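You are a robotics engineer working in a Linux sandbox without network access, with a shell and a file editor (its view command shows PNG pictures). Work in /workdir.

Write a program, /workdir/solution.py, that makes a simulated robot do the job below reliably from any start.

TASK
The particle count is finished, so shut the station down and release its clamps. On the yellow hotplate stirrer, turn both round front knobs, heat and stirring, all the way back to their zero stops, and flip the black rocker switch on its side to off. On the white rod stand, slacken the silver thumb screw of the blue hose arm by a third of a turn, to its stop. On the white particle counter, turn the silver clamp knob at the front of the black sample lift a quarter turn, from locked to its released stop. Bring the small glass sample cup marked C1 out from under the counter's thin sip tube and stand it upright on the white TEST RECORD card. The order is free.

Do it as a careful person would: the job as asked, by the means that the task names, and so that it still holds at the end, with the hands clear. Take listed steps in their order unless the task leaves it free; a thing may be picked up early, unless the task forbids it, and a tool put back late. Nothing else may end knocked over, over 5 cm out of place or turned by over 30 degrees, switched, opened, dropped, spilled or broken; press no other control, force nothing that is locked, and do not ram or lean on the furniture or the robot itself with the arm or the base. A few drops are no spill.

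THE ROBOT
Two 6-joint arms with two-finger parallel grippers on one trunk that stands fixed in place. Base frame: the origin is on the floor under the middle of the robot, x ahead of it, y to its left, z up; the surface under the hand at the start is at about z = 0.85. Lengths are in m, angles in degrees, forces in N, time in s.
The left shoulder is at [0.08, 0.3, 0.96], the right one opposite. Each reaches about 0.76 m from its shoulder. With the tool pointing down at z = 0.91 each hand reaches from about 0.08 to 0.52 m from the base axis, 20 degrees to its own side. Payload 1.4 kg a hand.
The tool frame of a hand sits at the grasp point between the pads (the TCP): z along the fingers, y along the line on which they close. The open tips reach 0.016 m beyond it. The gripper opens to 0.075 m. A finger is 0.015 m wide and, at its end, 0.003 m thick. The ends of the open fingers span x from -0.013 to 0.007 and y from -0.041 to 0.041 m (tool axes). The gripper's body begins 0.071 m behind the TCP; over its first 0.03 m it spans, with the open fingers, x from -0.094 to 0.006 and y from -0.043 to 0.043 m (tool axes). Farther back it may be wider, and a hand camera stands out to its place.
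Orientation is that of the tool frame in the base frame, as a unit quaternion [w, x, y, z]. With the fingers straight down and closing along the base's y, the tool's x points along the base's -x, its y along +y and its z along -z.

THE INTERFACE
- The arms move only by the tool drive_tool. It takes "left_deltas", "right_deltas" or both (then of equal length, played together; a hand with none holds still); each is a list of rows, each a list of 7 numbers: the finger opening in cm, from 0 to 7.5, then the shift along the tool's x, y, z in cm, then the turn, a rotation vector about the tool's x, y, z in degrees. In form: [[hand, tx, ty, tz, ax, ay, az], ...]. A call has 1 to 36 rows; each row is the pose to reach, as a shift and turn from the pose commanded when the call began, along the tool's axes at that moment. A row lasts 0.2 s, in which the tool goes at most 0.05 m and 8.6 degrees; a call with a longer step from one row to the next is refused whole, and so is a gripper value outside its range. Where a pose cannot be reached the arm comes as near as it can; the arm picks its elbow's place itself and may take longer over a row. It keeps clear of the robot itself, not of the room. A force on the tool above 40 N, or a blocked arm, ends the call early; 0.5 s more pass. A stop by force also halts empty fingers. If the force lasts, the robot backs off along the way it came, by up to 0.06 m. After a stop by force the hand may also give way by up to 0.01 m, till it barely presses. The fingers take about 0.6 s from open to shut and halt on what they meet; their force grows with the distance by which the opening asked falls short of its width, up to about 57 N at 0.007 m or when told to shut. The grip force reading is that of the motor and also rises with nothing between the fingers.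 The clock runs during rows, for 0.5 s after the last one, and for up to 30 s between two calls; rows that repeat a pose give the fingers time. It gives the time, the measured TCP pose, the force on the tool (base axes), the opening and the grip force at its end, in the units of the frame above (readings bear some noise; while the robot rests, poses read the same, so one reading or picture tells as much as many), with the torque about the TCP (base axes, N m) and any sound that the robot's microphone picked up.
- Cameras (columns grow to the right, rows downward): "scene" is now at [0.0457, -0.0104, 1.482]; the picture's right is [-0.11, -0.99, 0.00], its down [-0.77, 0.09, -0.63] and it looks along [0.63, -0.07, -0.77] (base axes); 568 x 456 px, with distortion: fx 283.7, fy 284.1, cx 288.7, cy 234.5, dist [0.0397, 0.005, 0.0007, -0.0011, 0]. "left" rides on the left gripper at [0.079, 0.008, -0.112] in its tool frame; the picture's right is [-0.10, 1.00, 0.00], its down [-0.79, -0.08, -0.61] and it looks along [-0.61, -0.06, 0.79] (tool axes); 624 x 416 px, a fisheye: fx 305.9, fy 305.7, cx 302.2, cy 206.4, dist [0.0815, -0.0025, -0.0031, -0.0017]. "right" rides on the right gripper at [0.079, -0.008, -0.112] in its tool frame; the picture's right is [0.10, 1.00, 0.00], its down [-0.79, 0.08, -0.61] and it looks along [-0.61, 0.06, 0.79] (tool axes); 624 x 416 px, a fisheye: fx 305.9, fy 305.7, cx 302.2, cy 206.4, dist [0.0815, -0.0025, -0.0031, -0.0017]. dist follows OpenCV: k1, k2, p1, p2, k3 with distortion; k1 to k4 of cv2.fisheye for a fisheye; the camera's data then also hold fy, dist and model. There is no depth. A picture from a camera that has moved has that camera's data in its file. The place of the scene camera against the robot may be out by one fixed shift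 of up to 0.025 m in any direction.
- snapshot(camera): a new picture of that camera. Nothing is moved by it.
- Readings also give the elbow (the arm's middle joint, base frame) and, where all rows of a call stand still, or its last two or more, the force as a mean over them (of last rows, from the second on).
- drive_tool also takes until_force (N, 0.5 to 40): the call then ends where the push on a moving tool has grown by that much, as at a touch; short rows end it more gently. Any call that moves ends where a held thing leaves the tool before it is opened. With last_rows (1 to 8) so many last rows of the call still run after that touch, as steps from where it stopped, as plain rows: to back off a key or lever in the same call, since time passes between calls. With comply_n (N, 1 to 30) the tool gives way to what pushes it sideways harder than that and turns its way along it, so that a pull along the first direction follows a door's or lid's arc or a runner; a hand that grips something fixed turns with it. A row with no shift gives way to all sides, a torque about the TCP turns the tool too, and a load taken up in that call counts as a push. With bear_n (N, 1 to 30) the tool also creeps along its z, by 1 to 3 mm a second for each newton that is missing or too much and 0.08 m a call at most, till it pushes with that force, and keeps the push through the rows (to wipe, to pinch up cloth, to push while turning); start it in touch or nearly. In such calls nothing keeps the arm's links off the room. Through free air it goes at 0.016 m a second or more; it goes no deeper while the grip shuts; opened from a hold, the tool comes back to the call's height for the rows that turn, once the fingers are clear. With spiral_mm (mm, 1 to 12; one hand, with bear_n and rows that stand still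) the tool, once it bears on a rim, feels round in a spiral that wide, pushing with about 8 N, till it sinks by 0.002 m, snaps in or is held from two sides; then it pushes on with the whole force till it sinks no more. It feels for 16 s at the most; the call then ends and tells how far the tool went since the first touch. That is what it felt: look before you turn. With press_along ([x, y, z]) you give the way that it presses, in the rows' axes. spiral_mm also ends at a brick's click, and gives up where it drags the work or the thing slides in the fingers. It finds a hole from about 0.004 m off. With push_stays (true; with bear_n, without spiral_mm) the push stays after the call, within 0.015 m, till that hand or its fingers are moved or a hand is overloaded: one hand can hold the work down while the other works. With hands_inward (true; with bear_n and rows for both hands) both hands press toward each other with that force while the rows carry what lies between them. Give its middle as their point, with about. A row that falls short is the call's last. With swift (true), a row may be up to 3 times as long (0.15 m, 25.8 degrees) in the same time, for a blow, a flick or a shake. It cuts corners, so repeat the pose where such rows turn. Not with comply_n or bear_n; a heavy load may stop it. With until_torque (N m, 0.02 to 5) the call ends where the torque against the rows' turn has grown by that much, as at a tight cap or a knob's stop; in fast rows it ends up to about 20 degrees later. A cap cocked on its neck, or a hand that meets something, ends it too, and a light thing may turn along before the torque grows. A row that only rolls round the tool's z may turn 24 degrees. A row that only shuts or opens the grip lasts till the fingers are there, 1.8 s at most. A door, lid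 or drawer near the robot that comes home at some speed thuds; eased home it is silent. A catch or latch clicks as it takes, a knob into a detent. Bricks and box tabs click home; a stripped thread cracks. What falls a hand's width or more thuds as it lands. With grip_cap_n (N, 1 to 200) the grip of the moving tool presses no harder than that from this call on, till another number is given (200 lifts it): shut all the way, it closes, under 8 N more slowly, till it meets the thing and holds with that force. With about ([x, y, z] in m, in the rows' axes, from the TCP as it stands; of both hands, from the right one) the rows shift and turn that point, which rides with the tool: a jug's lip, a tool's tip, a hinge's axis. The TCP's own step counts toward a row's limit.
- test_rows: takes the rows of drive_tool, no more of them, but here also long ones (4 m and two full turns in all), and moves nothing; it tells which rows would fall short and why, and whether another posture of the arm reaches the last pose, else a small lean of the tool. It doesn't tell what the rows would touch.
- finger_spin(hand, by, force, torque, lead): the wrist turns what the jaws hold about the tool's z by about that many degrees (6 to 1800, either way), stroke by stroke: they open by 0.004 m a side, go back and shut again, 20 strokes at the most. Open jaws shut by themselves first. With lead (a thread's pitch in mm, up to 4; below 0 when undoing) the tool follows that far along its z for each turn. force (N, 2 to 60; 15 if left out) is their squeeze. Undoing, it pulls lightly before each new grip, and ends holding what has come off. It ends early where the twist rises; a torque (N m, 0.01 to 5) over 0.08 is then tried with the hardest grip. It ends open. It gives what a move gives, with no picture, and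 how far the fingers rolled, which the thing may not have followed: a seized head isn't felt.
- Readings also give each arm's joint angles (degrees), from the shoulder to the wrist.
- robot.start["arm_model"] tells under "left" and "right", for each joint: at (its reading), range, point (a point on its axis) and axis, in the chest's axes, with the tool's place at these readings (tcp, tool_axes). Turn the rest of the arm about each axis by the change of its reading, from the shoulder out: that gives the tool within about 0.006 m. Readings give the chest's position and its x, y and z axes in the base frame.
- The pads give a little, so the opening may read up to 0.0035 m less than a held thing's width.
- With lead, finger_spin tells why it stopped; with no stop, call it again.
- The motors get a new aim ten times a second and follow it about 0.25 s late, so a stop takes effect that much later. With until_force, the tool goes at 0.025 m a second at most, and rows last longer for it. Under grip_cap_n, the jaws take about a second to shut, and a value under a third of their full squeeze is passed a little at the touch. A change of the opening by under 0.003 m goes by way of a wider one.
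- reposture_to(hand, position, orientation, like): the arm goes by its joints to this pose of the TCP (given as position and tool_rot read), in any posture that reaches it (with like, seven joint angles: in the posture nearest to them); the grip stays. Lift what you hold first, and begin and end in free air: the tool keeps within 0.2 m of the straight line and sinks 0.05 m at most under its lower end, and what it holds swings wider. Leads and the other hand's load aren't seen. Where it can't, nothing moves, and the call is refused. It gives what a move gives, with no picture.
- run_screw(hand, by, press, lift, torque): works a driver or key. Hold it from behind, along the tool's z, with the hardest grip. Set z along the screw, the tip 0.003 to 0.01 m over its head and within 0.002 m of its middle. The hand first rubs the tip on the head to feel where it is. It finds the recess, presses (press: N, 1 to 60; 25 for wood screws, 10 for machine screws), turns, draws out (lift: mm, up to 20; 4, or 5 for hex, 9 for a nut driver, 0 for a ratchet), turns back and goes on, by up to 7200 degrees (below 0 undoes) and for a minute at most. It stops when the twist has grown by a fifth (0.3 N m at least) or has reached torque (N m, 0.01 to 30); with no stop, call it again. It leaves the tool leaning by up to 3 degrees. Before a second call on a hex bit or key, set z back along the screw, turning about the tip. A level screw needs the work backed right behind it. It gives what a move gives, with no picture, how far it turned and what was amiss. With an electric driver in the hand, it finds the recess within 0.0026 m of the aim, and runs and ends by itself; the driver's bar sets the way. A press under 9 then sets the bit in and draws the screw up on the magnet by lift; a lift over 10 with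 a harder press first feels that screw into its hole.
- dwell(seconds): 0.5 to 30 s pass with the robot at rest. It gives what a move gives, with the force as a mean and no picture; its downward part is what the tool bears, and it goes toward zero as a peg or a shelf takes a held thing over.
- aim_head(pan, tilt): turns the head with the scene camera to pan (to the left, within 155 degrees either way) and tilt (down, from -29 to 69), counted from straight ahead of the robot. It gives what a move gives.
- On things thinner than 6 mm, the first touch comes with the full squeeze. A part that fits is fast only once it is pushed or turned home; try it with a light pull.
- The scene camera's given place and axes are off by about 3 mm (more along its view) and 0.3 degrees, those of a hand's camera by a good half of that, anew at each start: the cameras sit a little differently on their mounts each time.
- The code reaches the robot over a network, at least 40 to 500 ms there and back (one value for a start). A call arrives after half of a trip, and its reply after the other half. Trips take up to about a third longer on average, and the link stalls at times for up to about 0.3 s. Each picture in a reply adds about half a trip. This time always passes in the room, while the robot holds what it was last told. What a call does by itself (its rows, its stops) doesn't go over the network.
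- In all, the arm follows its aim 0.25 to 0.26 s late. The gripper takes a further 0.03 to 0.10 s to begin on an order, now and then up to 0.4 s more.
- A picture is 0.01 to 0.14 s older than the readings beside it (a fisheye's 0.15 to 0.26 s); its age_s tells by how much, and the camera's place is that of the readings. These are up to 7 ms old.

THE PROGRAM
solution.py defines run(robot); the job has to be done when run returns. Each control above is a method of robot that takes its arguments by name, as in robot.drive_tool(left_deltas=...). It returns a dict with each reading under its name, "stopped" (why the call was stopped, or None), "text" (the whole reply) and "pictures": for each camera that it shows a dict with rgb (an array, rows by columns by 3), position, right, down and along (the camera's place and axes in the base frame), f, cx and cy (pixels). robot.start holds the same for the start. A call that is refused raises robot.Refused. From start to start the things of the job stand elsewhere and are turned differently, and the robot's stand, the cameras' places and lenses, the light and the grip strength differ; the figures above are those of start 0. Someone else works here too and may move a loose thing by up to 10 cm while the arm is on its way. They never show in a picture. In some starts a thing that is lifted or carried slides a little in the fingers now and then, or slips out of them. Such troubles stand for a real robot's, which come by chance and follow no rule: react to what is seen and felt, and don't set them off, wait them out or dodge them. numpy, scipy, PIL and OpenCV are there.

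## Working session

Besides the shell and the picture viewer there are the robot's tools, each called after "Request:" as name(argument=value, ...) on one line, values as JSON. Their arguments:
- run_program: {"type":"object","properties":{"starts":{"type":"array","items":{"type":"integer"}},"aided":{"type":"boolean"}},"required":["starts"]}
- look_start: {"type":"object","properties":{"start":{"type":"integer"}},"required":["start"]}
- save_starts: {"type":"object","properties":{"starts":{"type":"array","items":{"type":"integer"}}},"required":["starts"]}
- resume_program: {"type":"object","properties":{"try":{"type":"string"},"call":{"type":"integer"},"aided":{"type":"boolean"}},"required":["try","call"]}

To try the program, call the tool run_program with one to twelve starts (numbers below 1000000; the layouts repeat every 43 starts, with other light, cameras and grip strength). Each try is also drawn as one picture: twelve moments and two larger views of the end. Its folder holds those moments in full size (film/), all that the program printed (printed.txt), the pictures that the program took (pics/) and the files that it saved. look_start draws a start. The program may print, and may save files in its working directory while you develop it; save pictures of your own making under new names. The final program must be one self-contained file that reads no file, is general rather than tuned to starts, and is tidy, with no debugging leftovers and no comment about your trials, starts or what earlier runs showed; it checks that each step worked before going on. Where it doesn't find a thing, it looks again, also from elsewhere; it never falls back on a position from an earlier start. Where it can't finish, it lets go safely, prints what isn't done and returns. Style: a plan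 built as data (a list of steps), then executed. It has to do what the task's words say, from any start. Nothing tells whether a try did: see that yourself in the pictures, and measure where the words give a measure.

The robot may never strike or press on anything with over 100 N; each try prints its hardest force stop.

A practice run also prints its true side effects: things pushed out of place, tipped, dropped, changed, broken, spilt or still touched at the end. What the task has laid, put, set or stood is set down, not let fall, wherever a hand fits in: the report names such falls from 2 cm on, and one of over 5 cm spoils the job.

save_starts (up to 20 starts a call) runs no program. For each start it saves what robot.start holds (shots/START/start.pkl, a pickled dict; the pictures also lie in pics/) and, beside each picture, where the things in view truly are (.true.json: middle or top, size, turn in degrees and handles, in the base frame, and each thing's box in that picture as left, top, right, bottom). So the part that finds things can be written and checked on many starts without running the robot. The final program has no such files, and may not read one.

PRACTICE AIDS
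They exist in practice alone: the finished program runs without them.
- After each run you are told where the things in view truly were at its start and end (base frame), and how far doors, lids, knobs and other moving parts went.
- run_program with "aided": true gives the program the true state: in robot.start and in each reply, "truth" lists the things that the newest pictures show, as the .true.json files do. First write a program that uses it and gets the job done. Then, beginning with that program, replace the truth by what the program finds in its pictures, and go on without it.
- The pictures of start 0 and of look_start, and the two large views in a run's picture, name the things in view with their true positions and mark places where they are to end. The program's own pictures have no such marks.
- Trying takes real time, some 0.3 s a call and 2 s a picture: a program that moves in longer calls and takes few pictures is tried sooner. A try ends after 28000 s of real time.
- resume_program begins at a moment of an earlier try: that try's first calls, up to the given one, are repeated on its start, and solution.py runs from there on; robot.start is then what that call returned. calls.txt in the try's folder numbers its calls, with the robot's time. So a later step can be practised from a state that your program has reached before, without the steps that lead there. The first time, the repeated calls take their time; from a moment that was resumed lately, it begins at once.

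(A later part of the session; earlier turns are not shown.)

Request:
run_program(starts=[2156,2180,2185,2186,2187,2189,2190,2191,2192,2151,2152,2154])

```text
start 2156: the program ran to its end; ended at 377 s after 228 calls; force stops 0; side effects: none; picture: runs/036_start2156/film.png
truly, at the start (base frame, m): heat knob middle [0.648, 0.241, 0.901], turned to 120.0 degrees (shut 0.0, open 270.0); stirring knob middle [0.651, 0.157, 0.901], turned to 135.0 degrees (shut 0.0, open 270.0); arm thumb screw middle [0.755, 0.042, 1.152], turned to 0.0 degrees (shut 0.0, open 120.0); lift clamp knob middle [0.643, -0.344, 0.902], turned to 0.0 degrees (shut 0.0, open 90.0); sample cup middle [0.667, -0.23, 0.892], turned 68.0 degrees; test record card middle [0.532, -0.154, 0.851], turned -62.0 degrees; sample lift middle [0.684, -0.302, 0.884], slid to -0.0 (shut 0.0, open 0.035); control key middle [0.613, -0.492, 0.873], slid to -0.0 (shut 0.0, open 0.003); function key middle [0.616, -0.513, 0.873], slid to -0.0 (shut 0.0, open 0.003); shift key middle [0.633, -0.499, 0.874], slid to -0.0 (shut 0.0, open 0.003); caps lock key middle [0.651, -0.491, 0.876], slid to -0.0 (shut 0.0, open 0.003); system key middle [0.618, -0.532, 0.873], slid to -0.0 (shut 0.0, open 0.003); tab key middle [0.67, -0.487, 0.878], slid to -0.0 (shut 0.0, open 0.003); letter z key middle [0.637, -0.529, 0.874], slid to -0.0 (shut 0.0, open 0.003); alt key middle [0.621, -0.55, 0.873], slid to -0.0 (shut 0.0, open 0.003); letter a key middle [0.654, -0.517, 0.876], slid to -0.0 (shut 0.0, open 0.003)
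truly, at the end (base frame, m): heat knob middle [0.648, 0.241, 0.901], turned to 0.0 degrees (shut 0.0, open 270.0); stirring knob middle [0.651, 0.157, 0.901], turned to 0.0 degrees (shut 0.0, open 270.0); stirrer power switch middle [0.776, 0.311, 0.902], turned to -13.0 degrees (shut -13.0, open 13.0); arm thumb screw middle [0.756, 0.042, 1.083], turned to 120.0 degrees (shut 0.0, open 120.0); lift clamp knob middle [0.643, -0.344, 0.902], turned to 90.0 degrees (shut 0.0, open 90.0); sample cup middle [0.53, -0.15, 0.87], turned 67.0 degrees; test record card middle [0.535, -0.153, 0.851], turned -62.0 degrees; control key middle [0.613, -0.492, 0.873], slid to -0.0 (shut 0.0, open 0.003); function key middle [0.616, -0.513, 0.873], slid to -0.0 (shut 0.0, open 0.003); system key middle [0.618, -0.532, 0.873], slid to -0.0 (shut 0.0, open 0.003); shift key middle [0.633, -0.499, 0.874], slid to -0.0 (shut 0.0, open 0.003); alt key middle [0.621, -0.55, 0.873], slid to -0.0 (shut 0.0, open 0.003)
truly, parts that move: heat knob turns from 0 (shut) to 270 (open) degrees: 120 at the start, -0 to 120 on the way, 0 at the end; stirring knob turns from 0 (shut) to 270 (open) degrees: 135 at the start, -0 to 135 on the way, 0 at the end; arm thumb screw turns from 0 (shut) to 120 (open) degrees: 0 at the start, 0 to 120 on the way, 120 at the end; lift clamp knob turns from 0 (shut) to 90 (open) degrees: 0 at the start, 0 to 90 on the way, 90 at the end; sample lift slides from 0 (shut) to 35 (open) mm: -0 at the start, -0 to -0 on the way, -0 at the end; control key slides from 0 (shut) to 3 (open) mm: -0 at the start, -0 to -0 on the way, -0 at the end; function key slides from 0 (shut) to 3 (open) mm: -0 at the start, -0 to -0 on the way, -0 at the end; shift key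 slides from 0 (shut) to 3 (open) mm: -0 at the start, -0 to -0 on the way, -0 at the end

start 2180: the program ran to its end; ended at 336 s after 206 calls; force stops 0; side effects: none; picture: runs/036_start2180/film.png
truly, at the start (base frame, m): heat knob middle [0.548, 0.191, 0.901], turned to 120.0 degrees (shut 0.0, open 270.0); stirring knob middle [0.551, 0.107, 0.901], turned to 135.0 degrees (shut 0.0, open 270.0); arm thumb screw middle [0.655, -0.008, 1.152], turned to 0.0 degrees (shut 0.0, open 120.0); sample cup middle [0.563, -0.33, 0.892], turned -5.0 degrees; test record card middle [0.411, -0.063, 0.851], turned -106.0 degrees; sample lift middle [0.584, -0.352, 0.884], slid to -0.0 (shut 0.0, open 0.035); control key middle [0.513, -0.542, 0.873], slid to -0.0 (shut 0.0, open 0.003); shift key middle [0.533, -0.549, 0.874], slid to -0.0 (shut 0.0, open 0.003); caps lock key middle [0.551, -0.541, 0.876], slid to -0.0 (shut 0.0, open 0.003); function key middle [0.516, -0.563, 0.873], slid to -0.0 (shut 0.0, open 0.003); tab key middle [0.57, -0.537, 0.878], slid to -0.0 (shut 0.0, open 0.003); grave key middle [0.588, -0.53, 0.88], slid to -0.0 (shut 0.0, open 0.003); system key middle [0.518, -0.582, 0.873], slid to -0.0 (shut 0.0, open 0.003); escape key middle [0.605, -0.527, 0.882], slid to -0.0 (shut 0.0, open 0.003); letter a key middle [0.554, -0.567, 0.876], slid to -0.0 (shut 0.0, open 0.003); letter z key middle [0.537, -0.579, 0.874], slid to -0.0 (shut 0.0, open 0.003)
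truly, at the end (base frame, m): heat knob middle [0.548, 0.191, 0.901], turned to 0.0 degrees (shut 0.0, open 270.0); stirring knob middle [0.551, 0.107, 0.901], turned to 0.1 degrees (shut 0.0, open 270.0); stirrer power switch middle [0.676, 0.261, 0.902], turned to -13.0 degrees (shut -13.0, open 13.0); arm thumb screw middle [0.655, -0.008, 1.084], turned to 120.0 degrees (shut 0.0, open 120.0); lift clamp knob middle [0.543, -0.394, 0.902], turned to 90.0 degrees (shut 0.0, open 90.0); sample cup middle [0.409, -0.064, 0.87], turned -7.0 degrees; test record card middle [0.413, -0.061, 0.851], turned -106.0 degrees; control key middle [0.513, -0.542, 0.873], slid to -0.0 (shut 0.0, open 0.003); function key middle [0.516, -0.563, 0.873], slid to -0.0 (shut 0.0, open 0.003); shift key middle [0.533, -0.549, 0.874], slid to -0.0 (shut 0.0, open 0.003); system key middle [0.518, -0.582, 0.873], slid to -0.0 (shut 0.0, open 0.003); sample lift middle [0.584, -0.352, 0.884], slid to -0.0 (shut 0.0, open 0.035); caps lock key middle [0.551, -0.541, 0.876], slid to -0.0 (shut 0.0, open 0.003); alt key middle [0.521, -0.6, 0.873], slid to -0.0 (shut 0.0, open 0.003); letter z key middle [0.537, -0.579, 0.874], slid to -0.0 (shut 0.0, open 0.003); tab key middle [0.57, -0.537, 0.878], slid to -0.0 (shut 0.0, open 0.003)
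truly, parts that move: heat knob turns from 0 (shut) to 270 (open) degrees: 120 at the start, -0 to 120 on the way, 0 at the end; stirring knob turns from 0 (shut) to 270 (open) degrees: 135 at the start, -0 to 135 on the way, 0.1 at the end; arm thumb screw turns from 0 (shut) to 120 (open) degrees: 0 at the start, 0 to 120 on the way, 120 at the end; sample lift slides from 0 (shut) to 35 (open) mm: -0 at the start, -0 to -0 on the way, -0 at the end; control key slides from 0 (shut) to 3 (open) mm: -0 at the start, -0 to -0 on the way, -0 at the end; shift key slides from 0 (shut) to 3 (open) mm: -0 at the start, -0 to -0 on the way, -0 at the end; caps lock key slides from 0 (shut) to 3 (open) mm: -0 at the start, -0 to -0 on the way, -0 at the end; function key slides from 0 (shut) to 3 (open) mm: -0 at the start, -0 to -0 on the way, -0 at the end

start 2185: the program ran to its end; ended at 361 s after 225 calls; force stops 0; side effects: none; picture: runs/036_start2185/film.png
truly, at the start (base frame, m): heat knob middle [0.598, 0.291, 0.901], turned to 120.0 degrees (shut 0.0, open 270.0); stirring knob middle [0.601, 0.207, 0.901], turned to 135.0 degrees (shut 0.0, open 270.0); arm thumb screw middle [0.705, 0.092, 1.152], turned to 0.0 degrees (shut 0.0, open 120.0); lift clamp knob middle [0.593, -0.294, 0.902], turned to 0.0 degrees (shut 0.0, open 90.0); sample cup middle [0.635, -0.179, 0.892], turned 91.0 degrees; test record card middle [0.455, -0.112, 0.851], turned -27.0 degrees; function key middle [0.566, -0.463, 0.873], slid to -0.0 (shut 0.0, open 0.003); sample lift middle [0.634, -0.252, 0.884], slid to -0.0 (shut 0.0, open 0.035); system key middle [0.568, -0.482, 0.873], slid to -0.0 (shut 0.0, open 0.003); tab key middle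 [0.62, -0.437, 0.878], slid to -0.0 (shut 0.0, open 0.003); letter z key middle [0.587, -0.479, 0.874], slid to -0.0 (shut 0.0, open 0.003); alt key middle [0.571, -0.5, 0.873], slid to -0.0 (shut 0.0, open 0.003); letter a key middle [0.604, -0.467, 0.876], slid to -0.0 (shut 0.0, open 0.003); grave key middle [0.638, -0.43, 0.88], slid to -0.0 (shut 0.0, open 0.003); letter x key middle [0.589, -0.498, 0.874], slid to -0.0 (shut 0.0, open 0.003); letter s key middle [0.607, -0.486, 0.876], slid to -0.0 (shut 0.0, open 0.003)
truly, at the end (base frame, m): heat knob middle [0.598, 0.291, 0.901], turned to 0.0 degrees (shut 0.0, open 270.0); stirring knob middle [0.601, 0.207, 0.901], turned to 0.0 degrees (shut 0.0, open 270.0); stirrer power switch middle [0.726, 0.361, 0.902], turned to -13.0 degrees (shut -13.0, open 13.0); arm thumb screw middle [0.705, 0.092, 1.084], turned to 120.0 degrees (shut 0.0, open 120.0); lift clamp knob middle [0.593, -0.294, 0.902], turned to 90.0 degrees (shut 0.0, open 90.0); sample cup middle [0.465, -0.109, 0.87], turned 92.0 degrees; test record card middle [0.458, -0.112, 0.851], turned -27.0 degrees; control key middle [0.563, -0.442, 0.873], slid to -0.0 (shut 0.0, open 0.003); function key middle [0.566, -0.463, 0.873], slid to -0.0 (shut 0.0, open 0.003); system key middle [0.568, -0.482, 0.873], slid to -0.0 (shut 0.0, open 0.003); shift key middle [0.583, -0.449, 0.874], slid to -0.0 (shut 0.0, open 0.003); alt key middle [0.571, -0.5, 0.873], slid to -0.0 (shut 0.0, open 0.003); letter z key middle [0.587, -0.479, 0.874], slid to -0.0 (shut 0.0, open 0.003); caps lock key middle [0.601, -0.441, 0.876], slid to -0.0 (shut 0.0, open 0.003); letter x key middle [0.589, -0.498, 0.874], slid to -0.0 (shut 0.0, open 0.003); letter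 a key middle [0.604, -0.467, 0.876], slid to -0.0 (shut 0.0, open 0.003)
truly, parts that move: heat knob turns from 0 (shut) to 270 (open) degrees: 120 at the start, -0 to 120 on the way, 0 at the end; stirring knob turns from 0 (shut) to 270 (open) degrees: 135 at the start, -0 to 135 on the way, 0 at the end; arm thumb screw turns from 0 (shut) to 120 (open) degrees: 0 at the start, 0 to 120 on the way, 120 at the end; lift clamp knob turns from 0 (shut) to 90 (open) degrees: 0 at the start, 0 to 90 on the way, 90 at the end; function key slides from 0 (shut) to 3 (open) mm: -0 at the start, -0 to -0 on the way, -0 at the end; sample lift slides from 0 (shut) to 35 (open) mm: -0 at the start, -0 to -0 on the way, -0 at the end; system key slides from 0 (shut) to 3 (open) mm: -0 at the start, -0 to -0 on the way, -0 at the end; tab key slides from 0 (shut) to 3 (open) mm: -0 at the start, -0 to -0 on the way, -0 at the end

start 2186: the program ran to its end; ended at 383 s after 223 calls; force stops 0; side effects: none; picture: runs/036_start2186/film.png
truly, at the start (base frame, m): heat knob middle [0.648, 0.241, 0.901], turned to 120.0 degrees (shut 0.0, open 270.0); stirring knob middle [0.651, 0.157, 0.901], turned to 135.0 degrees (shut 0.0, open 270.0); arm thumb screw middle [0.755, 0.042, 1.152], turned to 0.0 degrees (shut 0.0, open 120.0); lift clamp knob middle [0.643, -0.344, 0.902], turned to 0.0 degrees (shut 0.0, open 90.0); sample cup middle [0.663, -0.251, 0.892], turned 16.0 degrees; test record card middle [0.547, -0.112, 0.851], turned 160.0 degrees; sample lift middle [0.684, -0.302, 0.884], slid to -0.0 (shut 0.0, open 0.035); control key middle [0.613, -0.492, 0.873], slid to -0.0 (shut 0.0, open 0.003); function key middle [0.616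, -0.513, 0.873], slid to -0.0 (shut 0.0, open 0.003); shift key middle [0.633, -0.499, 0.874], slid to -0.0 (shut 0.0, open 0.003); caps lock key middle [0.651, -0.491, 0.876], slid to -0.0 (shut 0.0, open 0.003); system key middle [0.618, -0.532, 0.873], slid to -0.0 (shut 0.0, open 0.003); tab key middle [0.67, -0.487, 0.878], slid to -0.0 (shut 0.0, open 0.003); letter z key middle [0.637, -0.529, 0.874], slid to -0.0 (shut 0.0, open 0.003); alt key middle [0.621, -0.55, 0.873], slid to -0.0 (shut 0.0, open 0.003); letter a key middle [0.654, -0.517, 0.876], slid to -0.0 (shut 0.0, open 0.003)
truly, at the end (base frame, m): heat knob middle [0.648, 0.241, 0.901], turned to 0.1 degrees (shut 0.0, open 270.0); stirring knob middle [0.651, 0.157, 0.901], turned to 0.0 degrees (shut 0.0, open 270.0); stirrer power switch middle [0.776, 0.311, 0.902], turned to -13.0 degrees (shut -13.0, open 13.0); arm thumb screw middle [0.755, 0.042, 1.084], turned to 120.0 degrees (shut 0.0, open 120.0); lift clamp knob middle [0.643, -0.344, 0.902], turned to 90.0 degrees (shut 0.0, open 90.0); sample cup middle [0.549, -0.112, 0.87], turned 16.0 degrees; test record card middle [0.549, -0.111, 0.851], turned 160.0 degrees; control key middle [0.613, -0.492, 0.873], slid to -0.0 (shut 0.0, open 0.003); function key middle [0.616, -0.513, 0.873], slid to -0.0 (shut 0.0, open 0.003); system key middle [0.618, -0.532, 0.873], slid to -0.0 (shut 0.0, open 0.003); shift key middle [0.633, -0.499, 0.874], slid to -0.0 (shut 0.0, open 0.003); alt key middle [0.621, -0.55, 0.873], slid to -0.0 (shut 0.0, open 0.003)
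truly, parts that move: heat knob turns from 0 (shut) to 270 (open) degrees: 120 at the start, -0 to 120 on the way, 0.1 at the end; stirring knob turns from 0 (shut) to 270 (open) degrees: 135 at the start, -0 to 135 on the way, 0 at the end; arm thumb screw turns from 0 (shut) to 120 (open) degrees: 0 at the start, 0 to 120 on the way, 120 at the end; lift clamp knob turns from 0 (shut) to 90 (open) degrees: 0 at the start, 0 to 90 on the way, 90 at the end; sample lift slides from 0 (shut) to 35 (open) mm: -0 at the start, -0 to -0 on the way, -0 at the end; control key slides from 0 (shut) to 3 (open) mm: -0 at the start, -0 to -0 on the way, -0 at the end; function key slides from 0 (shut) to 3 (open) mm: -0 at the start, -0 to -0 on the way, -0 at the end; shift key slides from 0 (shut) to 3 (open) mm: -0 at the start, -0 to -0 on the way, -0 at the end

start 2187: the program ran to its end; ended at 475 s after 262 calls; force stops 0; side effects: none; picture: runs/036_start2187/film.png
truly, at the start (base frame, m): heat knob middle [0.648, 0.041, 0.901], turned to 120.0 degrees (shut 0.0, open 270.0); stirring knob middle [0.651, -0.043, 0.901], turned to 135.0 degrees (shut 0.0, open 270.0); stirrer power switch middle [0.775, 0.111, 0.902], turned to 13.0 degrees (shut -13.0, open 13.0); arm thumb screw middle [0.755, -0.158, 1.152], turned to 0.0 degrees (shut 0.0, open 120.0); lift clamp knob middle [0.643, -0.544, 0.902], turned to 0.0 degrees (shut 0.0, open 90.0); sample cup middle [0.669, -0.469, 0.892], turned 131.0 degrees; test record card middle [0.566, -0.372, 0.851], turned 81.0 degrees; sample lift middle [0.684, -0.502, 0.884], slid to -0.0 (shut 0.0, open 0.035); control key middle [0.613, -0.692, 0.873], slid to -0.0 (shut 0.0, open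 0.003)
truly, at the end (base frame, m): heat knob middle [0.648, 0.041, 0.901], turned to 0.1 degrees (shut 0.0, open 270.0); stirring knob middle [0.651, -0.043, 0.901], turned to 0.0 degrees (shut 0.0, open 270.0); stirrer power switch middle [0.776, 0.111, 0.902], turned to -13.0 degrees (shut -13.0, open 13.0); arm thumb screw middle [0.756, -0.157, 1.082], turned to 120.0 degrees (shut 0.0, open 120.0); lift clamp knob middle [0.643, -0.544, 0.902], turned to 90.0 degrees (shut 0.0, open 90.0); sample cup middle [0.568, -0.37, 0.87], turned 131.0 degrees; test record card middle [0.57, -0.373, 0.851], turned 81.0 degrees
truly, parts that move: heat knob turns from 0 (shut) to 270 (open) degrees: 120 at the start, -0 to 120 on the way, 0.1 at the end; stirring knob turns from 0 (shut) to 270 (open) degrees: 135 at the start, -0 to 135 on the way, 0 at the end; stirrer power switch turns from -13 (shut) to 13 (open) degrees: 13 at the start, -13 to 13 on the way, -13 at the end; arm thumb screw turns from 0 (shut) to 120 (open) degrees: 0 at the start, 0 to 120 on the way, 120 at the end; lift clamp knob turns from 0 (shut) to 90 (open) degrees: 0 at the start, 0 to 90 on the way, 90 at the end; sample lift slides from 0 (shut) to 35 (open) mm: -0 at the start, -0 to -0 on the way, -0 at the end; control key slides from 0 (shut) to 3 (open) mm: -0 at the start, -0 to -0 on the way, -0 at the end; blue hose arm turns from 0 (shut) to 110 (open) degrees: 0 at the start, 0 to 2.7 on the way, -0 at the end

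start 2189: the program ran to its end; ended at 380 s after 229 calls; force stops 0; side effects: none; picture: runs/036_start2189/film.png
truly, at the start (base frame, m): heat knob middle [0.598, 0.191, 0.901], turned to 120.0 degrees (shut 0.0, open 270.0); stirring knob middle [0.601, 0.107, 0.901], turned to 135.0 degrees (shut 0.0, open 270.0); arm thumb screw middle [0.705, -0.008, 1.152], turned to 0.0 degrees (shut 0.0, open 120.0); sample cup middle [0.632, -0.287, 0.892], turned -124.0 degrees; test record card middle [0.482, -0.092, 0.851], turned 130.0 degrees; sample lift middle [0.634, -0.352, 0.884], slid to -0.0 (shut 0.0, open 0.035); control key middle [0.563, -0.542, 0.873], slid to -0.0 (shut 0.0, open 0.003); shift key middle [0.583, -0.549, 0.874], slid to -0.0 (shut 0.0, open 0.003); function key middle [0.566, -0.563, 0.873], slid to -0.0 (shut 0.0, open 0.003); caps lock key middle [0.601, -0.541, 0.876], slid to -0.0 (shut 0.0, open 0.003); tab key middle [0.62, -0.537, 0.878], slid to -0.0 (shut 0.0, open 0.003); system key middle [0.568, -0.582, 0.873], slid to -0.0 (shut 0.0, open 0.003); grave key middle [0.638, -0.53, 0.88], slid to -0.0 (shut 0.0, open 0.003); letter z key middle [0.587, -0.579, 0.874], slid to -0.0 (shut 0.0, open 0.003); letter a key middle [0.604, -0.567, 0.876], slid to -0.0 (shut 0.0, open 0.003); escape key middle [0.655, -0.527, 0.882], slid to -0.0 (shut 0.0, open 0.003)
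truly, at the end (base frame, m): heat knob middle [0.598, 0.191, 0.901], turned to 0.0 degrees (shut 0.0, open 270.0); stirring knob middle [0.601, 0.107, 0.901], turned to 0.0 degrees (shut 0.0, open 270.0); arm thumb screw middle [0.706, -0.008, 1.083], turned to 120.0 degrees (shut 0.0, open 120.0); lift clamp knob middle [0.593, -0.394, 0.902], turned to 90.0 degrees (shut 0.0, open 90.0); sample cup middle [0.484, -0.088, 0.87], turned -124.0 degrees; test record card middle [0.483, -0.092, 0.851], turned 130.0 degrees; control key middle [0.563, -0.542, 0.873], slid to -0.0 (shut 0.0, open 0.003); function key middle [0.566, -0.563, 0.873], slid to -0.0 (shut 0.0, open 0.003); shift key middle [0.583, -0.549, 0.874], slid to -0.0 (shut 0.0, open 0.003); system key middle [0.568, -0.582, 0.873], slid to -0.0 (shut 0.0, open 0.003); sample lift middle [0.634, -0.352, 0.884], slid to -0.0 (shut 0.0, open 0.035); caps lock key middle [0.601, -0.541, 0.876], slid to -0.0 (shut 0.0, open 0.003); alt key middle [0.571, -0.6, 0.873], slid to -0.0 (shut 0.0, open 0.003); letter z key middle [0.587, -0.579, 0.874], slid to -0.0 (shut 0.0, open 0.003); letter a key middle [0.604, -0.567, 0.876], slid to -0.0 (shut 0.0, open 0.003); tab key middle [0.62, -0.537, 0.878], slid to -0.0 (shut 0.0, open 0.003)
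truly, parts that move: heat knob turns from 0 (shut) to 270 (open) degrees: 120 at the start, -0 to 120 on the way, 0 at the end; stirring knob turns from 0 (shut) to 270 (open) degrees: 135 at the start, -0 to 135 on the way, 0 at the end; arm thumb screw turns from 0 (shut) to 120 (open) degrees: 0 at the start, 0 to 120 on the way, 120 at the end; sample lift slides from 0 (shut) to 35 (open) mm: -0 at the start, -0 to -0 on the way, -0 at the end; control key slides from 0 (shut) to 3 (open) mm: -0 at the start, -0 to -0 on the way, -0 at the end; shift key slides from 0 (shut) to 3 (open) mm: -0 at the start, -0 to -0 on the way, -0 at the end; function key slides from 0 (shut) to 3 (open) mm: -0 at the start, -0 to -0 on the way, -0 at the end; caps lock key slides from 0 (shut) to 3 (open) mm: -0 at the start, -0 to -0 on the way, -0 at the end

start 2190: the program ran to its end; ended at 488 s after 255 calls; force stops 0; side effects: none; picture: runs/036_start2190/film.png
truly, at the start (base frame, m): heat knob middle [0.648, 0.141, 0.901], turned to 120.0 degrees (shut 0.0, open 270.0); stirring knob middle [0.651, 0.057, 0.901], turned to 135.0 degrees (shut 0.0, open 270.0); arm thumb screw middle [0.755, -0.058, 1.152], turned to 0.0 degrees (shut 0.0, open 120.0); lift clamp knob middle [0.643, -0.444, 0.902], turned to 0.0 degrees (shut 0.0, open 90.0); sample cup middle [0.665, -0.334, 0.892], turned 26.0 degrees; test record card middle [0.571, -0.078, 0.851], turned -13.0 degrees; sample lift middle [0.684, -0.402, 0.884], slid to -0.0 (shut 0.0, open 0.035); control key middle [0.613, -0.592, 0.873], slid to -0.0 (shut 0.0, open 0.003); shift key middle [0.633, -0.599, 0.874], slid to -0.0 (shut 0.0, open 0.003); function key middle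 [0.616, -0.613, 0.873], slid to -0.0 (shut 0.0, open 0.003); caps lock key middle [0.651, -0.591, 0.876], slid to -0.0 (shut 0.0, open 0.003); tab key middle [0.67, -0.587, 0.878], slid to -0.0 (shut 0.0, open 0.003); system key middle [0.618, -0.632, 0.873], slid to -0.0 (shut 0.0, open 0.003); grave key middle [0.688, -0.58, 0.88], slid to -0.0 (shut 0.0, open 0.003); letter z key middle [0.637, -0.629, 0.874], slid to -0.0 (shut 0.0, open 0.003); letter a key middle [0.654, -0.617, 0.876], slid to -0.0 (shut 0.0, open 0.003)
truly, at the end (base frame, m): heat knob middle [0.648, 0.141, 0.901], turned to 0.1 degrees (shut 0.0, open 270.0); stirring knob middle [0.651, 0.057, 0.901], turned to 0.0 degrees (shut 0.0, open 270.0); arm thumb screw middle [0.757, -0.055, 1.078], turned to 120.0 degrees (shut 0.0, open 120.0); lift clamp knob middle [0.643, -0.444, 0.902], turned to 90.0 degrees (shut 0.0, open 90.0); sample cup middle [0.571, -0.076, 0.87], turned 26.0 degrees; test record card middle [0.573, -0.077, 0.851], turned -13.0 degrees
truly, parts that move: heat knob turns from 0 (shut) to 270 (open) degrees: 120 at the start, -0 to 120 on the way, 0.1 at the end; stirring knob turns from 0 (shut) to 270 (open) degrees: 135 at the start, -0 to 135 on the way, 0 at the end; arm thumb screw turns from 0 (shut) to 120 (open) degrees: 0 at the start, 0 to 120 on the way, 120 at the end; lift clamp knob turns from 0 (shut) to 90 (open) degrees: 0 at the start, 0 to 90 on the way, 90 at the end; sample lift slides from 0 (shut) to 35 (open) mm: -0 at the start, -0 to -0 on the way, -0 at the end; control key slides from 0 (shut) to 3 (open) mm: -0 at the start, -0 to -0 on the way, -0 at the end; shift key slides from 0 (shut) to 3 (open) mm: -0 at the start, -0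 to -0 on the way, -0 at the end; function key slides from 0 (shut) to 3 (open) mm: -0 at the start, -0 to -0 on the way, -0 at the end

start 2191: the program ran to its end; ended at 468 s after 254 calls; force stops 0; side effects: none; picture: runs/036_start2191/film.png
truly, at the start (base frame, m): heat knob middle [0.598, 0.191, 0.901], turned to 120.0 degrees (shut 0.0, open 270.0); stirring knob middle [0.601, 0.107, 0.901], turned to 135.0 degrees (shut 0.0, open 270.0); arm thumb screw middle [0.705, -0.008, 1.152], turned to 0.0 degrees (shut 0.0, open 120.0); lift clamp knob middle [0.593, -0.394, 0.902], turned to 0.0 degrees (shut 0.0, open 90.0); sample cup middle [0.619, -0.282, 0.892], turned 95.0 degrees; test record card middle [0.53, -0.148, 0.851], turned 26.0 degrees; sample lift middle [0.634, -0.352, 0.884], slid to -0.0 (shut 0.0, open 0.035); control key middle [0.563, -0.542, 0.873], slid to -0.0 (shut 0.0, open 0.003); shift key middle [0.583, -0.549, 0.874], slid to -0.0 (shut 0.0, open 0.003); function key middle [0.566, -0.563, 0.873], slid to -0.0 (shut 0.0, open 0.003); caps lock key middle [0.601, -0.541, 0.876], slid to -0.0 (shut 0.0, open 0.003); tab key middle [0.62, -0.537, 0.878], slid to -0.0 (shut 0.0, open 0.003); system key middle [0.568, -0.582, 0.873], slid to -0.0 (shut 0.0, open 0.003); grave key middle [0.638, -0.53, 0.88], slid to -0.0 (shut 0.0, open 0.003); letter z key middle [0.587, -0.579, 0.874], slid to -0.0 (shut 0.0, open 0.003); letter a key middle [0.604, -0.567, 0.876], slid to -0.0 (shut 0.0, open 0.003)
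truly, at the end (base frame, m): heat knob middle [0.598, 0.191, 0.901], turned to 0.0 degrees (shut 0.0, open 270.0); stirring knob middle [0.601, 0.107, 0.901], turned to 0.1 degrees (shut 0.0, open 270.0); arm thumb screw middle [0.706, -0.007, 1.083], turned to 120.0 degrees (shut 0.0, open 120.0); lift clamp knob middle [0.593, -0.394, 0.902], turned to 90.0 degrees (shut 0.0, open 90.0); sample cup middle [0.529, -0.145, 0.87], turned 94.0 degrees; test record card middle [0.531, -0.148, 0.851], turned 26.0 degrees; control key middle [0.563, -0.542, 0.873], slid to -0.0 (shut 0.0, open 0.003); function key middle [0.566, -0.563, 0.873], slid to -0.0 (shut 0.0, open 0.003); shift key middle [0.583, -0.549, 0.874], slid to -0.0 (shut 0.0, open 0.003); system key middle [0.568, -0.582, 0.873], slid to -0.0 (shut 0.0, open 0.003); caps lock key middle [0.601, -0.541, 0.876], slid to -0.0 (shut 0.0, open 0.003); sample lift middle [0.634, -0.352, 0.884], slid to -0.0 (shut 0.0, open 0.035); alt key middle [0.571, -0.6, 0.873], slid to -0.0 (shut 0.0, open 0.003); letter z key middle [0.587, -0.579, 0.874], slid to -0.0 (shut 0.0, open 0.003); letter a key middle [0.604, -0.567, 0.876], slid to -0.0 (shut 0.0, open 0.003); tab key middle [0.62, -0.537, 0.878], slid to -0.0 (shut 0.0, open 0.003)
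truly, parts that move: heat knob turns from 0 (shut) to 270 (open) degrees: 120 at the start, -0 to 120 on the way, 0 at the end; stirring knob turns from 0 (shut) to 270 (open) degrees: 135 at the start, -0 to 135 on the way, 0.1 at the end; arm thumb screw turns from 0 (shut) to 120 (open) degrees: 0 at the start, 0 to 120 on the way, 120 at the end; lift clamp knob turns from 0 (shut) to 90 (open) degrees: 0 at the start, 0 to 90 on the way, 90 at the end; sample lift slides from 0 (shut) to 35 (open) mm: -0 at the start, -0 to -0 on the way, -0 at the end; control key slides from 0 (shut) to 3 (open) mm: -0 at the start, -0 to -0 on the way, -0 at the end; shift key slides from 0 (shut) to 3 (open) mm: -0 at the start, -0 to -0 on the way, -0 at the end; function key slides from 0 (shut) to 3 (open) mm: -0 at the start, -0 to -0 on the way, -0 at the end

start 2192: the program ran to its end; ended at 405 s after 222 calls; force stops 0; side effects: none; picture: runs/036_start2192/film.png
truly, at the start (base frame, m): heat knob middle [0.598, 0.191, 0.901], turned to 120.0 degrees (shut 0.0, open 270.0); stirring knob middle [0.601, 0.107, 0.901], turned to 135.0 degrees (shut 0.0, open 270.0); arm thumb screw middle [0.705, -0.008, 1.152], turned to 0.0 degrees (shut 0.0, open 120.0); lift clamp knob middle [0.593, -0.394, 0.902], turned to 0.0 degrees (shut 0.0, open 90.0); sample cup middle [0.619, -0.293, 0.892], turned -164.0 degrees; test record card middle [0.444, 0.009, 0.851], turned -84.0 degrees; sample lift middle [0.634, -0.352, 0.884], slid to -0.0 (shut 0.0, open 0.035); control key middle [0.563, -0.542, 0.873], slid to -0.0 (shut 0.0, open 0.003); shift key middle [0.583, -0.549, 0.874], slid to -0.0 (shut 0.0, open 0.003); function key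 middle [0.566, -0.563, 0.873], slid to -0.0 (shut 0.0, open 0.003); caps lock key middle [0.601, -0.541, 0.876], slid to -0.0 (shut 0.0, open 0.003); tab key middle [0.62, -0.537, 0.878], slid to -0.0 (shut 0.0, open 0.003); system key middle [0.568, -0.582, 0.873], slid to -0.0 (shut 0.0, open 0.003); grave key middle [0.638, -0.53, 0.88], slid to -0.0 (shut 0.0, open 0.003); letter z key middle [0.587, -0.579, 0.874], slid to -0.0 (shut 0.0, open 0.003); letter a key middle [0.604, -0.567, 0.876], slid to -0.0 (shut 0.0, open 0.003)
truly, at the end (base frame, m): heat knob middle [0.598, 0.191, 0.901], turned to 0.0 degrees (shut 0.0, open 270.0); stirring knob middle [0.601, 0.107, 0.901], turned to 0.0 degrees (shut 0.0, open 270.0); arm thumb screw middle [0.706, -0.007, 1.083], turned to 120.0 degrees (shut 0.0, open 120.0); lift clamp knob middle [0.593, -0.394, 0.902], turned to 90.0 degrees (shut 0.0, open 90.0); sample cup middle [0.448, 0.01, 0.87], turned -164.0 degrees; test record card middle [0.446, 0.011, 0.851], turned -84.0 degrees; control key middle [0.563, -0.542, 0.873], slid to -0.0 (shut 0.0, open 0.003); function key middle [0.566, -0.563, 0.873], slid to -0.0 (shut 0.0, open 0.003); shift key middle [0.583, -0.549, 0.874], slid to -0.0 (shut 0.0, open 0.003); system key middle [0.568, -0.582, 0.873], slid to -0.0 (shut 0.0, open 0.003); sample lift middle [0.634, -0.352, 0.884], slid to -0.0 (shut 0.0, open 0.035); caps lock key middle [0.601, -0.541, 0.876], slid to -0.0 (shut 0.0, open 0.003); alt key middle [0.571, -0.6, 0.873], slid to -0.0 (shut 0.0, open 0.003); letter z key middle [0.587, -0.579, 0.874], slid to -0.0 (shut 0.0, open 0.003); tab key middle [0.62, -0.537, 0.878], slid to -0.0 (shut 0.0, open 0.003); letter a key middle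 [0.604, -0.567, 0.876], slid to -0.0 (shut 0.0, open 0.003)
truly, parts that move: heat knob turns from 0 (shut) to 270 (open) degrees: 120 at the start, -0 to 120 on the way, 0 at the end; stirring knob turns from 0 (shut) to 270 (open) degrees: 135 at the start, -0 to 135 on the way, 0 at the end; arm thumb screw turns from 0 (shut) to 120 (open) degrees: 0 at the start, 0 to 120 on the way, 120 at the end; lift clamp knob turns from 0 (shut) to 90 (open) degrees: 0 at the start, 0 to 90 on the way, 90 at the end; sample lift slides from 0 (shut) to 35 (open) mm: -0 at the start, -0 to -0 on the way, -0 at the end; control key slides from 0 (shut) to 3 (open) mm: -0 at the start, -0 to -0 on the way, -0 at the end; shift key slides from 0 (shut) to 3 (open) mm: -0 at the start, -0 to -0 on the way, -0 at the end; function key slides from 0 (shut) to 3 (open) mm: -0 at the start, -0 to -0 on the way, -0 at the end

start 2151: the program ran to its end; ended at 341 s after 218 calls; force stops 0; side effects: none; picture: runs/036_start2151/film.png
truly, at the start (base frame, m): heat knob middle [0.558, -0.499, 0.901], turned to 120.0 degrees (shut 0.0, open 270.0); stirring knob middle [0.501, -0.561, 0.901], turned to 135.0 degrees (shut 0.0, open 270.0); stirrer power switch middle [0.697, -0.54, 0.902], turned to 13.0 degrees (shut -13.0, open 13.0); arm thumb screw middle [0.493, -0.717, 1.152], turned to 0.0 degrees (shut 0.0, open 120.0); lift clamp knob middle [0.141, -0.91, 0.902], turned to 0.0 degrees (shut 0.0, open 90.0); sample cup middle [0.209, -0.864, 0.892], turned -146.0 degrees; test record card middle [0.216, -0.66, 0.851], turned -62.0 degrees; sample lift middle [0.199, -0.909, 0.884], slid to -0.0 (shut 0.0, open 0.035); tube stand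 middle [0.535, -0.815, 1.21], turned -135.0 degrees; control key middle [0.015, -0.993, 0.873], slid to -0.0 (shut 0.0, open 0.003); shift key middle [0.024, -1.012, 0.874], slid to -0.0 (shut 0.0, open 0.003); caps lock key middle [0.042, -1.02, 0.876], slid to -0.0 (shut 0.0, open 0.003); tab key middle [0.059, -1.03, 0.878], slid to -0.0 (shut 0.0, open 0.003); function key middle [0.002, -1.01, 0.873], slid to -0.0 (shut 0.0, open 0.003); grave key middle [0.076, -1.038, 0.88], slid to -0.0 (shut 0.0, open 0.003); one key middle [0.065, -1.053, 0.88], slid to -0.0 (shut 0.0, open 0.003)
truly, at the end (base frame, m): heat knob middle [0.558, -0.499, 0.901], turned to 0.0 degrees (shut 0.0, open 270.0); stirring knob middle [0.501, -0.561, 0.901], turned to 0.0 degrees (shut 0.0, open 270.0); stirrer power switch middle [0.698, -0.541, 0.902], turned to -10.2 degrees (shut -13.0, open 13.0); arm thumb screw middle [0.493, -0.716, 1.084], turned to 120.0 degrees (shut 0.0, open 120.0); lift clamp knob middle [0.141, -0.91, 0.902], turned to 90.0 degrees (shut 0.0, open 90.0); sample cup middle [0.218, -0.658, 0.87], turned -146.0 degrees; test record card middle [0.216, -0.66, 0.851], turned -62.0 degrees; blue hose arm middle [0.538, -0.715, 1.097], turned to -0.0 degrees (shut 0.0, open 110.0)
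truly, parts that move: heat knob turns from 0 (shut) to 270 (open) degrees: 120 at the start, -0 to 120 on the way, 0 at the end; stirring knob turns from 0 (shut) to 270 (open) degrees: 135 at the start, -0 to 135.1 on the way, 0 at the end; stirrer power switch turns from -13 (shut) to 13 (open) degrees: 13 at the start, -12.9 to 13 on the way, -10.2 at the end; arm thumb screw turns from 0 (shut) to 120 (open) degrees: 0 at the start, 0 to 120 on the way, 120 at the end; lift clamp knob turns from 0 (shut) to 90 (open) degrees: 0 at the start, 0 to 90 on the way, 90 at the end; sample lift slides from 0 (shut) to 35 (open) mm: -0 at the start, -0 to -0 on the way, -0 at the end; control key slides from 0 (shut) to 3 (open) mm: -0 at the start, -0 to -0 on the way, -0 at the end; shift key slides from 0 (shut) to 3 (open) mm: -0 at the start, -0 to -0 on the way, -0 at the end

start 2152: the program ran to its end; ended at 438 s after 230 calls; force stops 0; side effects: none; picture: runs/036_start2152/film.png
truly, at the start (base frame, m): heat knob middle [0.498, -0.009, 0.901], turned to 120.0 degrees (shut 0.0, open 270.0); stirring knob middle [0.501, -0.093, 0.901], turned to 135.0 degrees (shut 0.0, open 270.0); stirrer power switch middle [0.625, 0.061, 0.902], turned to 13.0 degrees (shut -13.0, open 13.0); arm thumb screw middle [0.605, -0.208, 1.152], turned to 0.0 degrees (shut 0.0, open 120.0); lift clamp knob middle [0.493, -0.594, 0.902], turned to 0.0 degrees (shut 0.0, open 90.0); sample cup middle [0.533, -0.477, 0.892], turned 95.0 degrees; test record card middle [0.365, -0.247, 0.851], turned 150.0 degrees; sample lift middle [0.534, -0.552, 0.884], slid to -0.0 (shut 0.0, open 0.035); tube stand middle [0.705, -0.248, 1.21], turned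 -90.0 degrees; hotplate stirrer middle [0.649, -0.044, 0.9], turned -87.0 degrees; blue hose arm middle [0.636, -0.175, 1.165], turned to 0.0 degrees (shut 0.0, open 110.0); big beaker middle [0.676, -0.034, 1.03], turned -38.0 degrees; tote lid middle [0.595, -0.425, 0.539], turned -90.0 degrees; grave key middle [0.538, -0.73, 0.88], slid to -0.0 (shut 0.0, open 0.003)
truly, at the end (base frame, m): heat knob middle [0.498, -0.009, 0.901], turned to 0.0 degrees (shut 0.0, open 270.0); stirring knob middle [0.501, -0.093, 0.901], turned to 0.0 degrees (shut 0.0, open 270.0); stirrer power switch middle [0.626, 0.061, 0.902], turned to -13.0 degrees (shut -13.0, open 13.0); arm thumb screw middle [0.605, -0.208, 1.084], turned to 120.0 degrees (shut 0.0, open 120.0); lift clamp knob middle [0.493, -0.594, 0.902], turned to 90.0 degrees (shut 0.0, open 90.0); sample cup middle [0.362, -0.247, 0.87], turned 94.0 degrees; test record card middle [0.367, -0.247, 0.851], turned 150.0 degrees; sample lift middle [0.534, -0.552, 0.884], slid to -0.0 (shut 0.0, open 0.035); blue hose arm middle [0.636, -0.175, 1.097], turned to -0.0 degrees (shut 0.0, open 110.0)
truly, parts that move: heat knob turns from 0 (shut) to 270 (open) degrees: 120 at the start, -0 to 120.4 on the way, 0 at the end; stirring knob turns from 0 (shut) to 270 (open) degrees: 135 at the start, -0 to 135 on the way, 0 at the end; stirrer power switch turns from -13 (shut) to 13 (open) degrees: 13 at the start, -13 to 13 on the way, -13 at the end; arm thumb screw turns from 0 (shut) to 120 (open) degrees: 0 at the start, 0 to 120 on the way, 120 at the end; lift clamp knob turns from 0 (shut) to 90 (open) degrees: 0 at the start, 0 to 90 on the way, 90 at the end; sample lift slides from 0 (shut) to 35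 (open) mm: -0 at the start, -0 to -0 on the way, -0 at the end; blue hose arm turns from 0 (shut) to 110 (open) degrees: 0 at the start, 0 to 2.4 on the way, -0 at the end; grave key slides from 0 (shut) to 3 (open) mm: -0 at the start, -0 to -0 on the way, -0 at the end

start 2154: the program ran to its end; ended at 403 s after 218 calls; force stops 0; side effects: none; picture: runs/036_start2154/film.png
truly, at the start (base frame, m): heat knob middle [0.498, 0.291, 0.901], turned to 120.0 degrees (shut 0.0, open 270.0); stirring knob middle [0.501, 0.207, 0.901], turned to 135.0 degrees (shut 0.0, open 270.0); stirrer power switch middle [0.625, 0.361, 0.902], turned to 13.0 degrees (shut -13.0, open 13.0); arm thumb screw middle [0.605, 0.092, 1.152], turned to 0.0 degrees (shut 0.0, open 120.0); lift clamp knob middle [0.493, -0.294, 0.902], turned to 0.0 degrees (shut 0.0, open 90.0); sample cup middle [0.53, -0.217, 0.892], turned 38.0 degrees; test record card middle [0.41, 0.053, 0.851], turned 73.0 degrees; function key middle [0.466, -0.463, 0.873], slid to -0.0 (shut 0.0, open 0.003); sample lift middle [0.534, -0.252, 0.884], slid to -0.0 (shut 0.0, open 0.035); system key middle [0.468, -0.482, 0.873], slid to -0.0 (shut 0.0, open 0.003); letter z key middle [0.487, -0.479, 0.874], slid to -0.0 (shut 0.0, open 0.003); letter a key middle [0.504, -0.467, 0.876], slid to -0.0 (shut 0.0, open 0.003); alt key middle [0.471, -0.5, 0.873], slid to -0.0 (shut 0.0, open 0.003); letter q key middle [0.523, -0.46, 0.878], slid to -0.0 (shut 0.0, open 0.003); letter x key middle [0.489, -0.498, 0.874], slid to -0.0 (shut 0.0, open 0.003); letter s key middle [0.507, -0.486, 0.876], slid to -0.0 (shut 0.0, open 0.003)
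truly, at the end (base frame, m): heat knob middle [0.498, 0.291, 0.901], turned to 0.1 degrees (shut 0.0, open 270.0); stirring knob middle [0.501, 0.207, 0.901], turned to 0.0 degrees (shut 0.0, open 270.0); arm thumb screw middle [0.605, 0.092, 1.086], turned to 120.0 degrees (shut 0.0, open 120.0); lift clamp knob middle [0.493, -0.294, 0.902], turned to 90.0 degrees (shut 0.0, open 90.0); sample cup middle [0.406, 0.056, 0.87], turned 58.0 degrees; test record card middle [0.411, 0.055, 0.851], turned 73.0 degrees; control key middle [0.463, -0.442, 0.873], slid to -0.0 (shut 0.0, open 0.003); function key middle [0.466, -0.463, 0.873], slid to -0.0 (shut 0.0, open 0.003); system key middle [0.468, -0.482, 0.873], slid to -0.0 (shut 0.0, open 0.003); shift key middle [0.483, -0.449, 0.874], slid to -0.0 (shut 0.0, open 0.003); alt key middle [0.471, -0.5, 0.873], slid to -0.0 (shut 0.0, open 0.003); letter z key middle [0.487, -0.479, 0.874], slid to -0.0 (shut 0.0, open 0.003); caps lock key middle [0.501, -0.441, 0.876], slid to -0.0 (shut 0.0, open 0.003); letter x key middle [0.489, -0.498, 0.874], slid to -0.0 (shut 0.0, open 0.003); letter a key middle [0.504, -0.467, 0.876], slid to -0.0 (shut 0.0, open 0.003); tab key middle [0.52, -0.437, 0.878], slid to -0.0 (shut 0.0, open 0.003)
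truly, parts that move: heat knob turns from 0 (shut) to 270 (open) degrees: 120 at the start, -0 to 120 on the way, 0.1 at the end; stirring knob turns from 0 (shut) to 270 (open) degrees: 135 at the start, -0 to 135 on the way, 0 at the end; stirrer power switch turns from -13 (shut) to 13 (open) degrees: 13 at the start, -13 to 13 on the way, -13 at the end; arm thumb screw turns from 0 (shut) to 120 (open) degrees: 0 at the start, 0 to 120 on the way, 120 at the end; lift clamp knob turns from 0 (shut) to 90 (open) degrees: 0 at the start, 0 to 90 on the way, 90 at the end; function key slides from 0 (shut) to 3 (open) mm: -0 at the start, -0 to -0 on the way, -0 at the end; sample lift slides from 0 (shut) to 35 (open) mm: -0 at the start, -0 to -0 on the way, -0 at the end; system key slides from 0 (shut) to 3 (open) mm: -0 at the start, -0 to -0 on the way, -0 at the end
```

```bash
cd /workdir && cp solution.py dev/clean_036.py && for d in runs/036_*; do echo "$d: $(wc -c < $d/printed.txt) bytes printed: $(head -c 300 $d/printed.txt)"; done; ls runs/036_start2189 runs/036_start2189/pics | head -70; cat dev/lp.py; cat dev/tp.py
```

```text
runs/036_start2151: 0 bytes printed: 
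runs/036_start2152: 0 bytes printed: 
runs/036_start2154: 0 bytes printed: 
runs/036_start2156: 0 bytes printed: 
runs/036_start2180: 0 bytes printed: 
runs/036_start2185: 0 bytes printed: 
runs/036_start2186: 0 bytes printed: 
runs/036_start2187: 0 bytes printed: 
runs/036_start2189: 0 bytes printed: 
runs/036_start2190: 0 bytes printed: 
runs/036_start2191: 0 bytes printed: 
runs/036_start2192: 0 bytes printed: 
runs/036_start2189:
calls.txt
film
film.png
pics
printed.txt
solution.py

runs/036_start2189/pics:
000_left.json
000_left.png
000_right.json
000_right.png
000_scene.json
000_scene.png
007_scene.json
007_scene.png
011_left.json
011_left.png
015_left.json
015_left.png
018_left.json
018_left.png
031_left.json
031_left.png
034_left.json
034_left.png
038_left.json
038_left.png
041_left.json
041_left.png
054_left.json
054_left.png
058_left.json
058_left.png
103_left.json
103_left.png
108_right.json
108_right.png
112_right.json
112_right.png
115_right.json
115_right.png
152_right.json
152_right.png
156_right.json
156_right.png
159_right.json
159_right.png
170_right.json
170_right.png
174_right.json
174_right.png
177_right.json
177_right.png
181_right.json
181_right.png
184_right.json
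184_right.png
197_right.json
197_right.png
218_right.json
218_right.png
221_right.json
221_right.png
224_right.json
224_right.png
227_right.json
227_right.png
238_right.json
from v import *
def shots(run):
    """pictures of a run of the new program, with believed camera frame and fitted pose"""
    L=pickle.load(open(run+'/log.pkl','rb')); out={}; T={}
    files=sorted(f for f in glob.glob(run+'/pics/*.png') if not os.path.basename(f).startswith('000'))
    k=0
    for e in L:
        if e['kind']=='fit': out[e['n']].fits.append(e); continue
        for t in e['out'].get('truth') or []: T[t['name']]=t
        if e['kind']=='snapshot':
            cam=e['kw']['camera']
            while not files[k].endswith(cam+'.png'): k+=1
            f=files[k]; k+=1
            P=Picture(cam,data(f))
            if cam!='scene':
                h=H(e['reading'],cam); P.ride_on(h.pose,Arm(cam).joints(h.pose),h.opening)
            P.fits=[]; P.truth=dict(T); P.file=f; P.n=e['n']; out[e['n']]=P
    return out
def show(P,i=-1,half=None,size=None,k=1,dots=True,point=None):
    f=P.fits[i]; P.frame=f['frame']; m=MODELS[f['name']]; P.pivot=point or m.pivot
    E=m.near if P.fisheye else m.far
    return draw(P,E if dots else None,f['pose'],k=k,box=half,size=size,label='%d %s %.2f'%(P.n,f['name'],f['share']),mask=False)
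from v import *
import sys
for run in sys.argv[1:]:
    L=[e for e in pickle.load(open(run+'/log.pkl','rb')) if e['kind']=='drive_tool']
    print(run); side='right' if 'right_deltas' in [e for e in L if 'push' in e['where']][0]['kw'] else 'left'; A=Arm(side)
    T={t['name']:t for e in L for t in e['out'].get('truth') or []}
    a,b=np.array(T['heat knob']['centre']),np.array(T['stirring knob']['centre']); y=unit(a-b); R=np.c_[np.cross(y,Z),y,Z]
    for i,e in enumerate(L):
        if 'push' in e['where'] and 'push' not in L[i-1]['where']:
            P=[H(x['out'],side).pose for x in L[i-3:i+3]]; p=[np.round(1000*(x[:3,3]-P[0][:3,3])@R,1) for x in P]
            sw=[t['now'] for x in L[i:i+3] for t in x['out']['truth'] if 'switch' in t['name']]
            print(e['n'],'relax',p[1],'in',p[2],'push',p[3],'off',p[4],'dq',np.round(A.joints(P[3])-A.joints(P[2]),1),sw)
```

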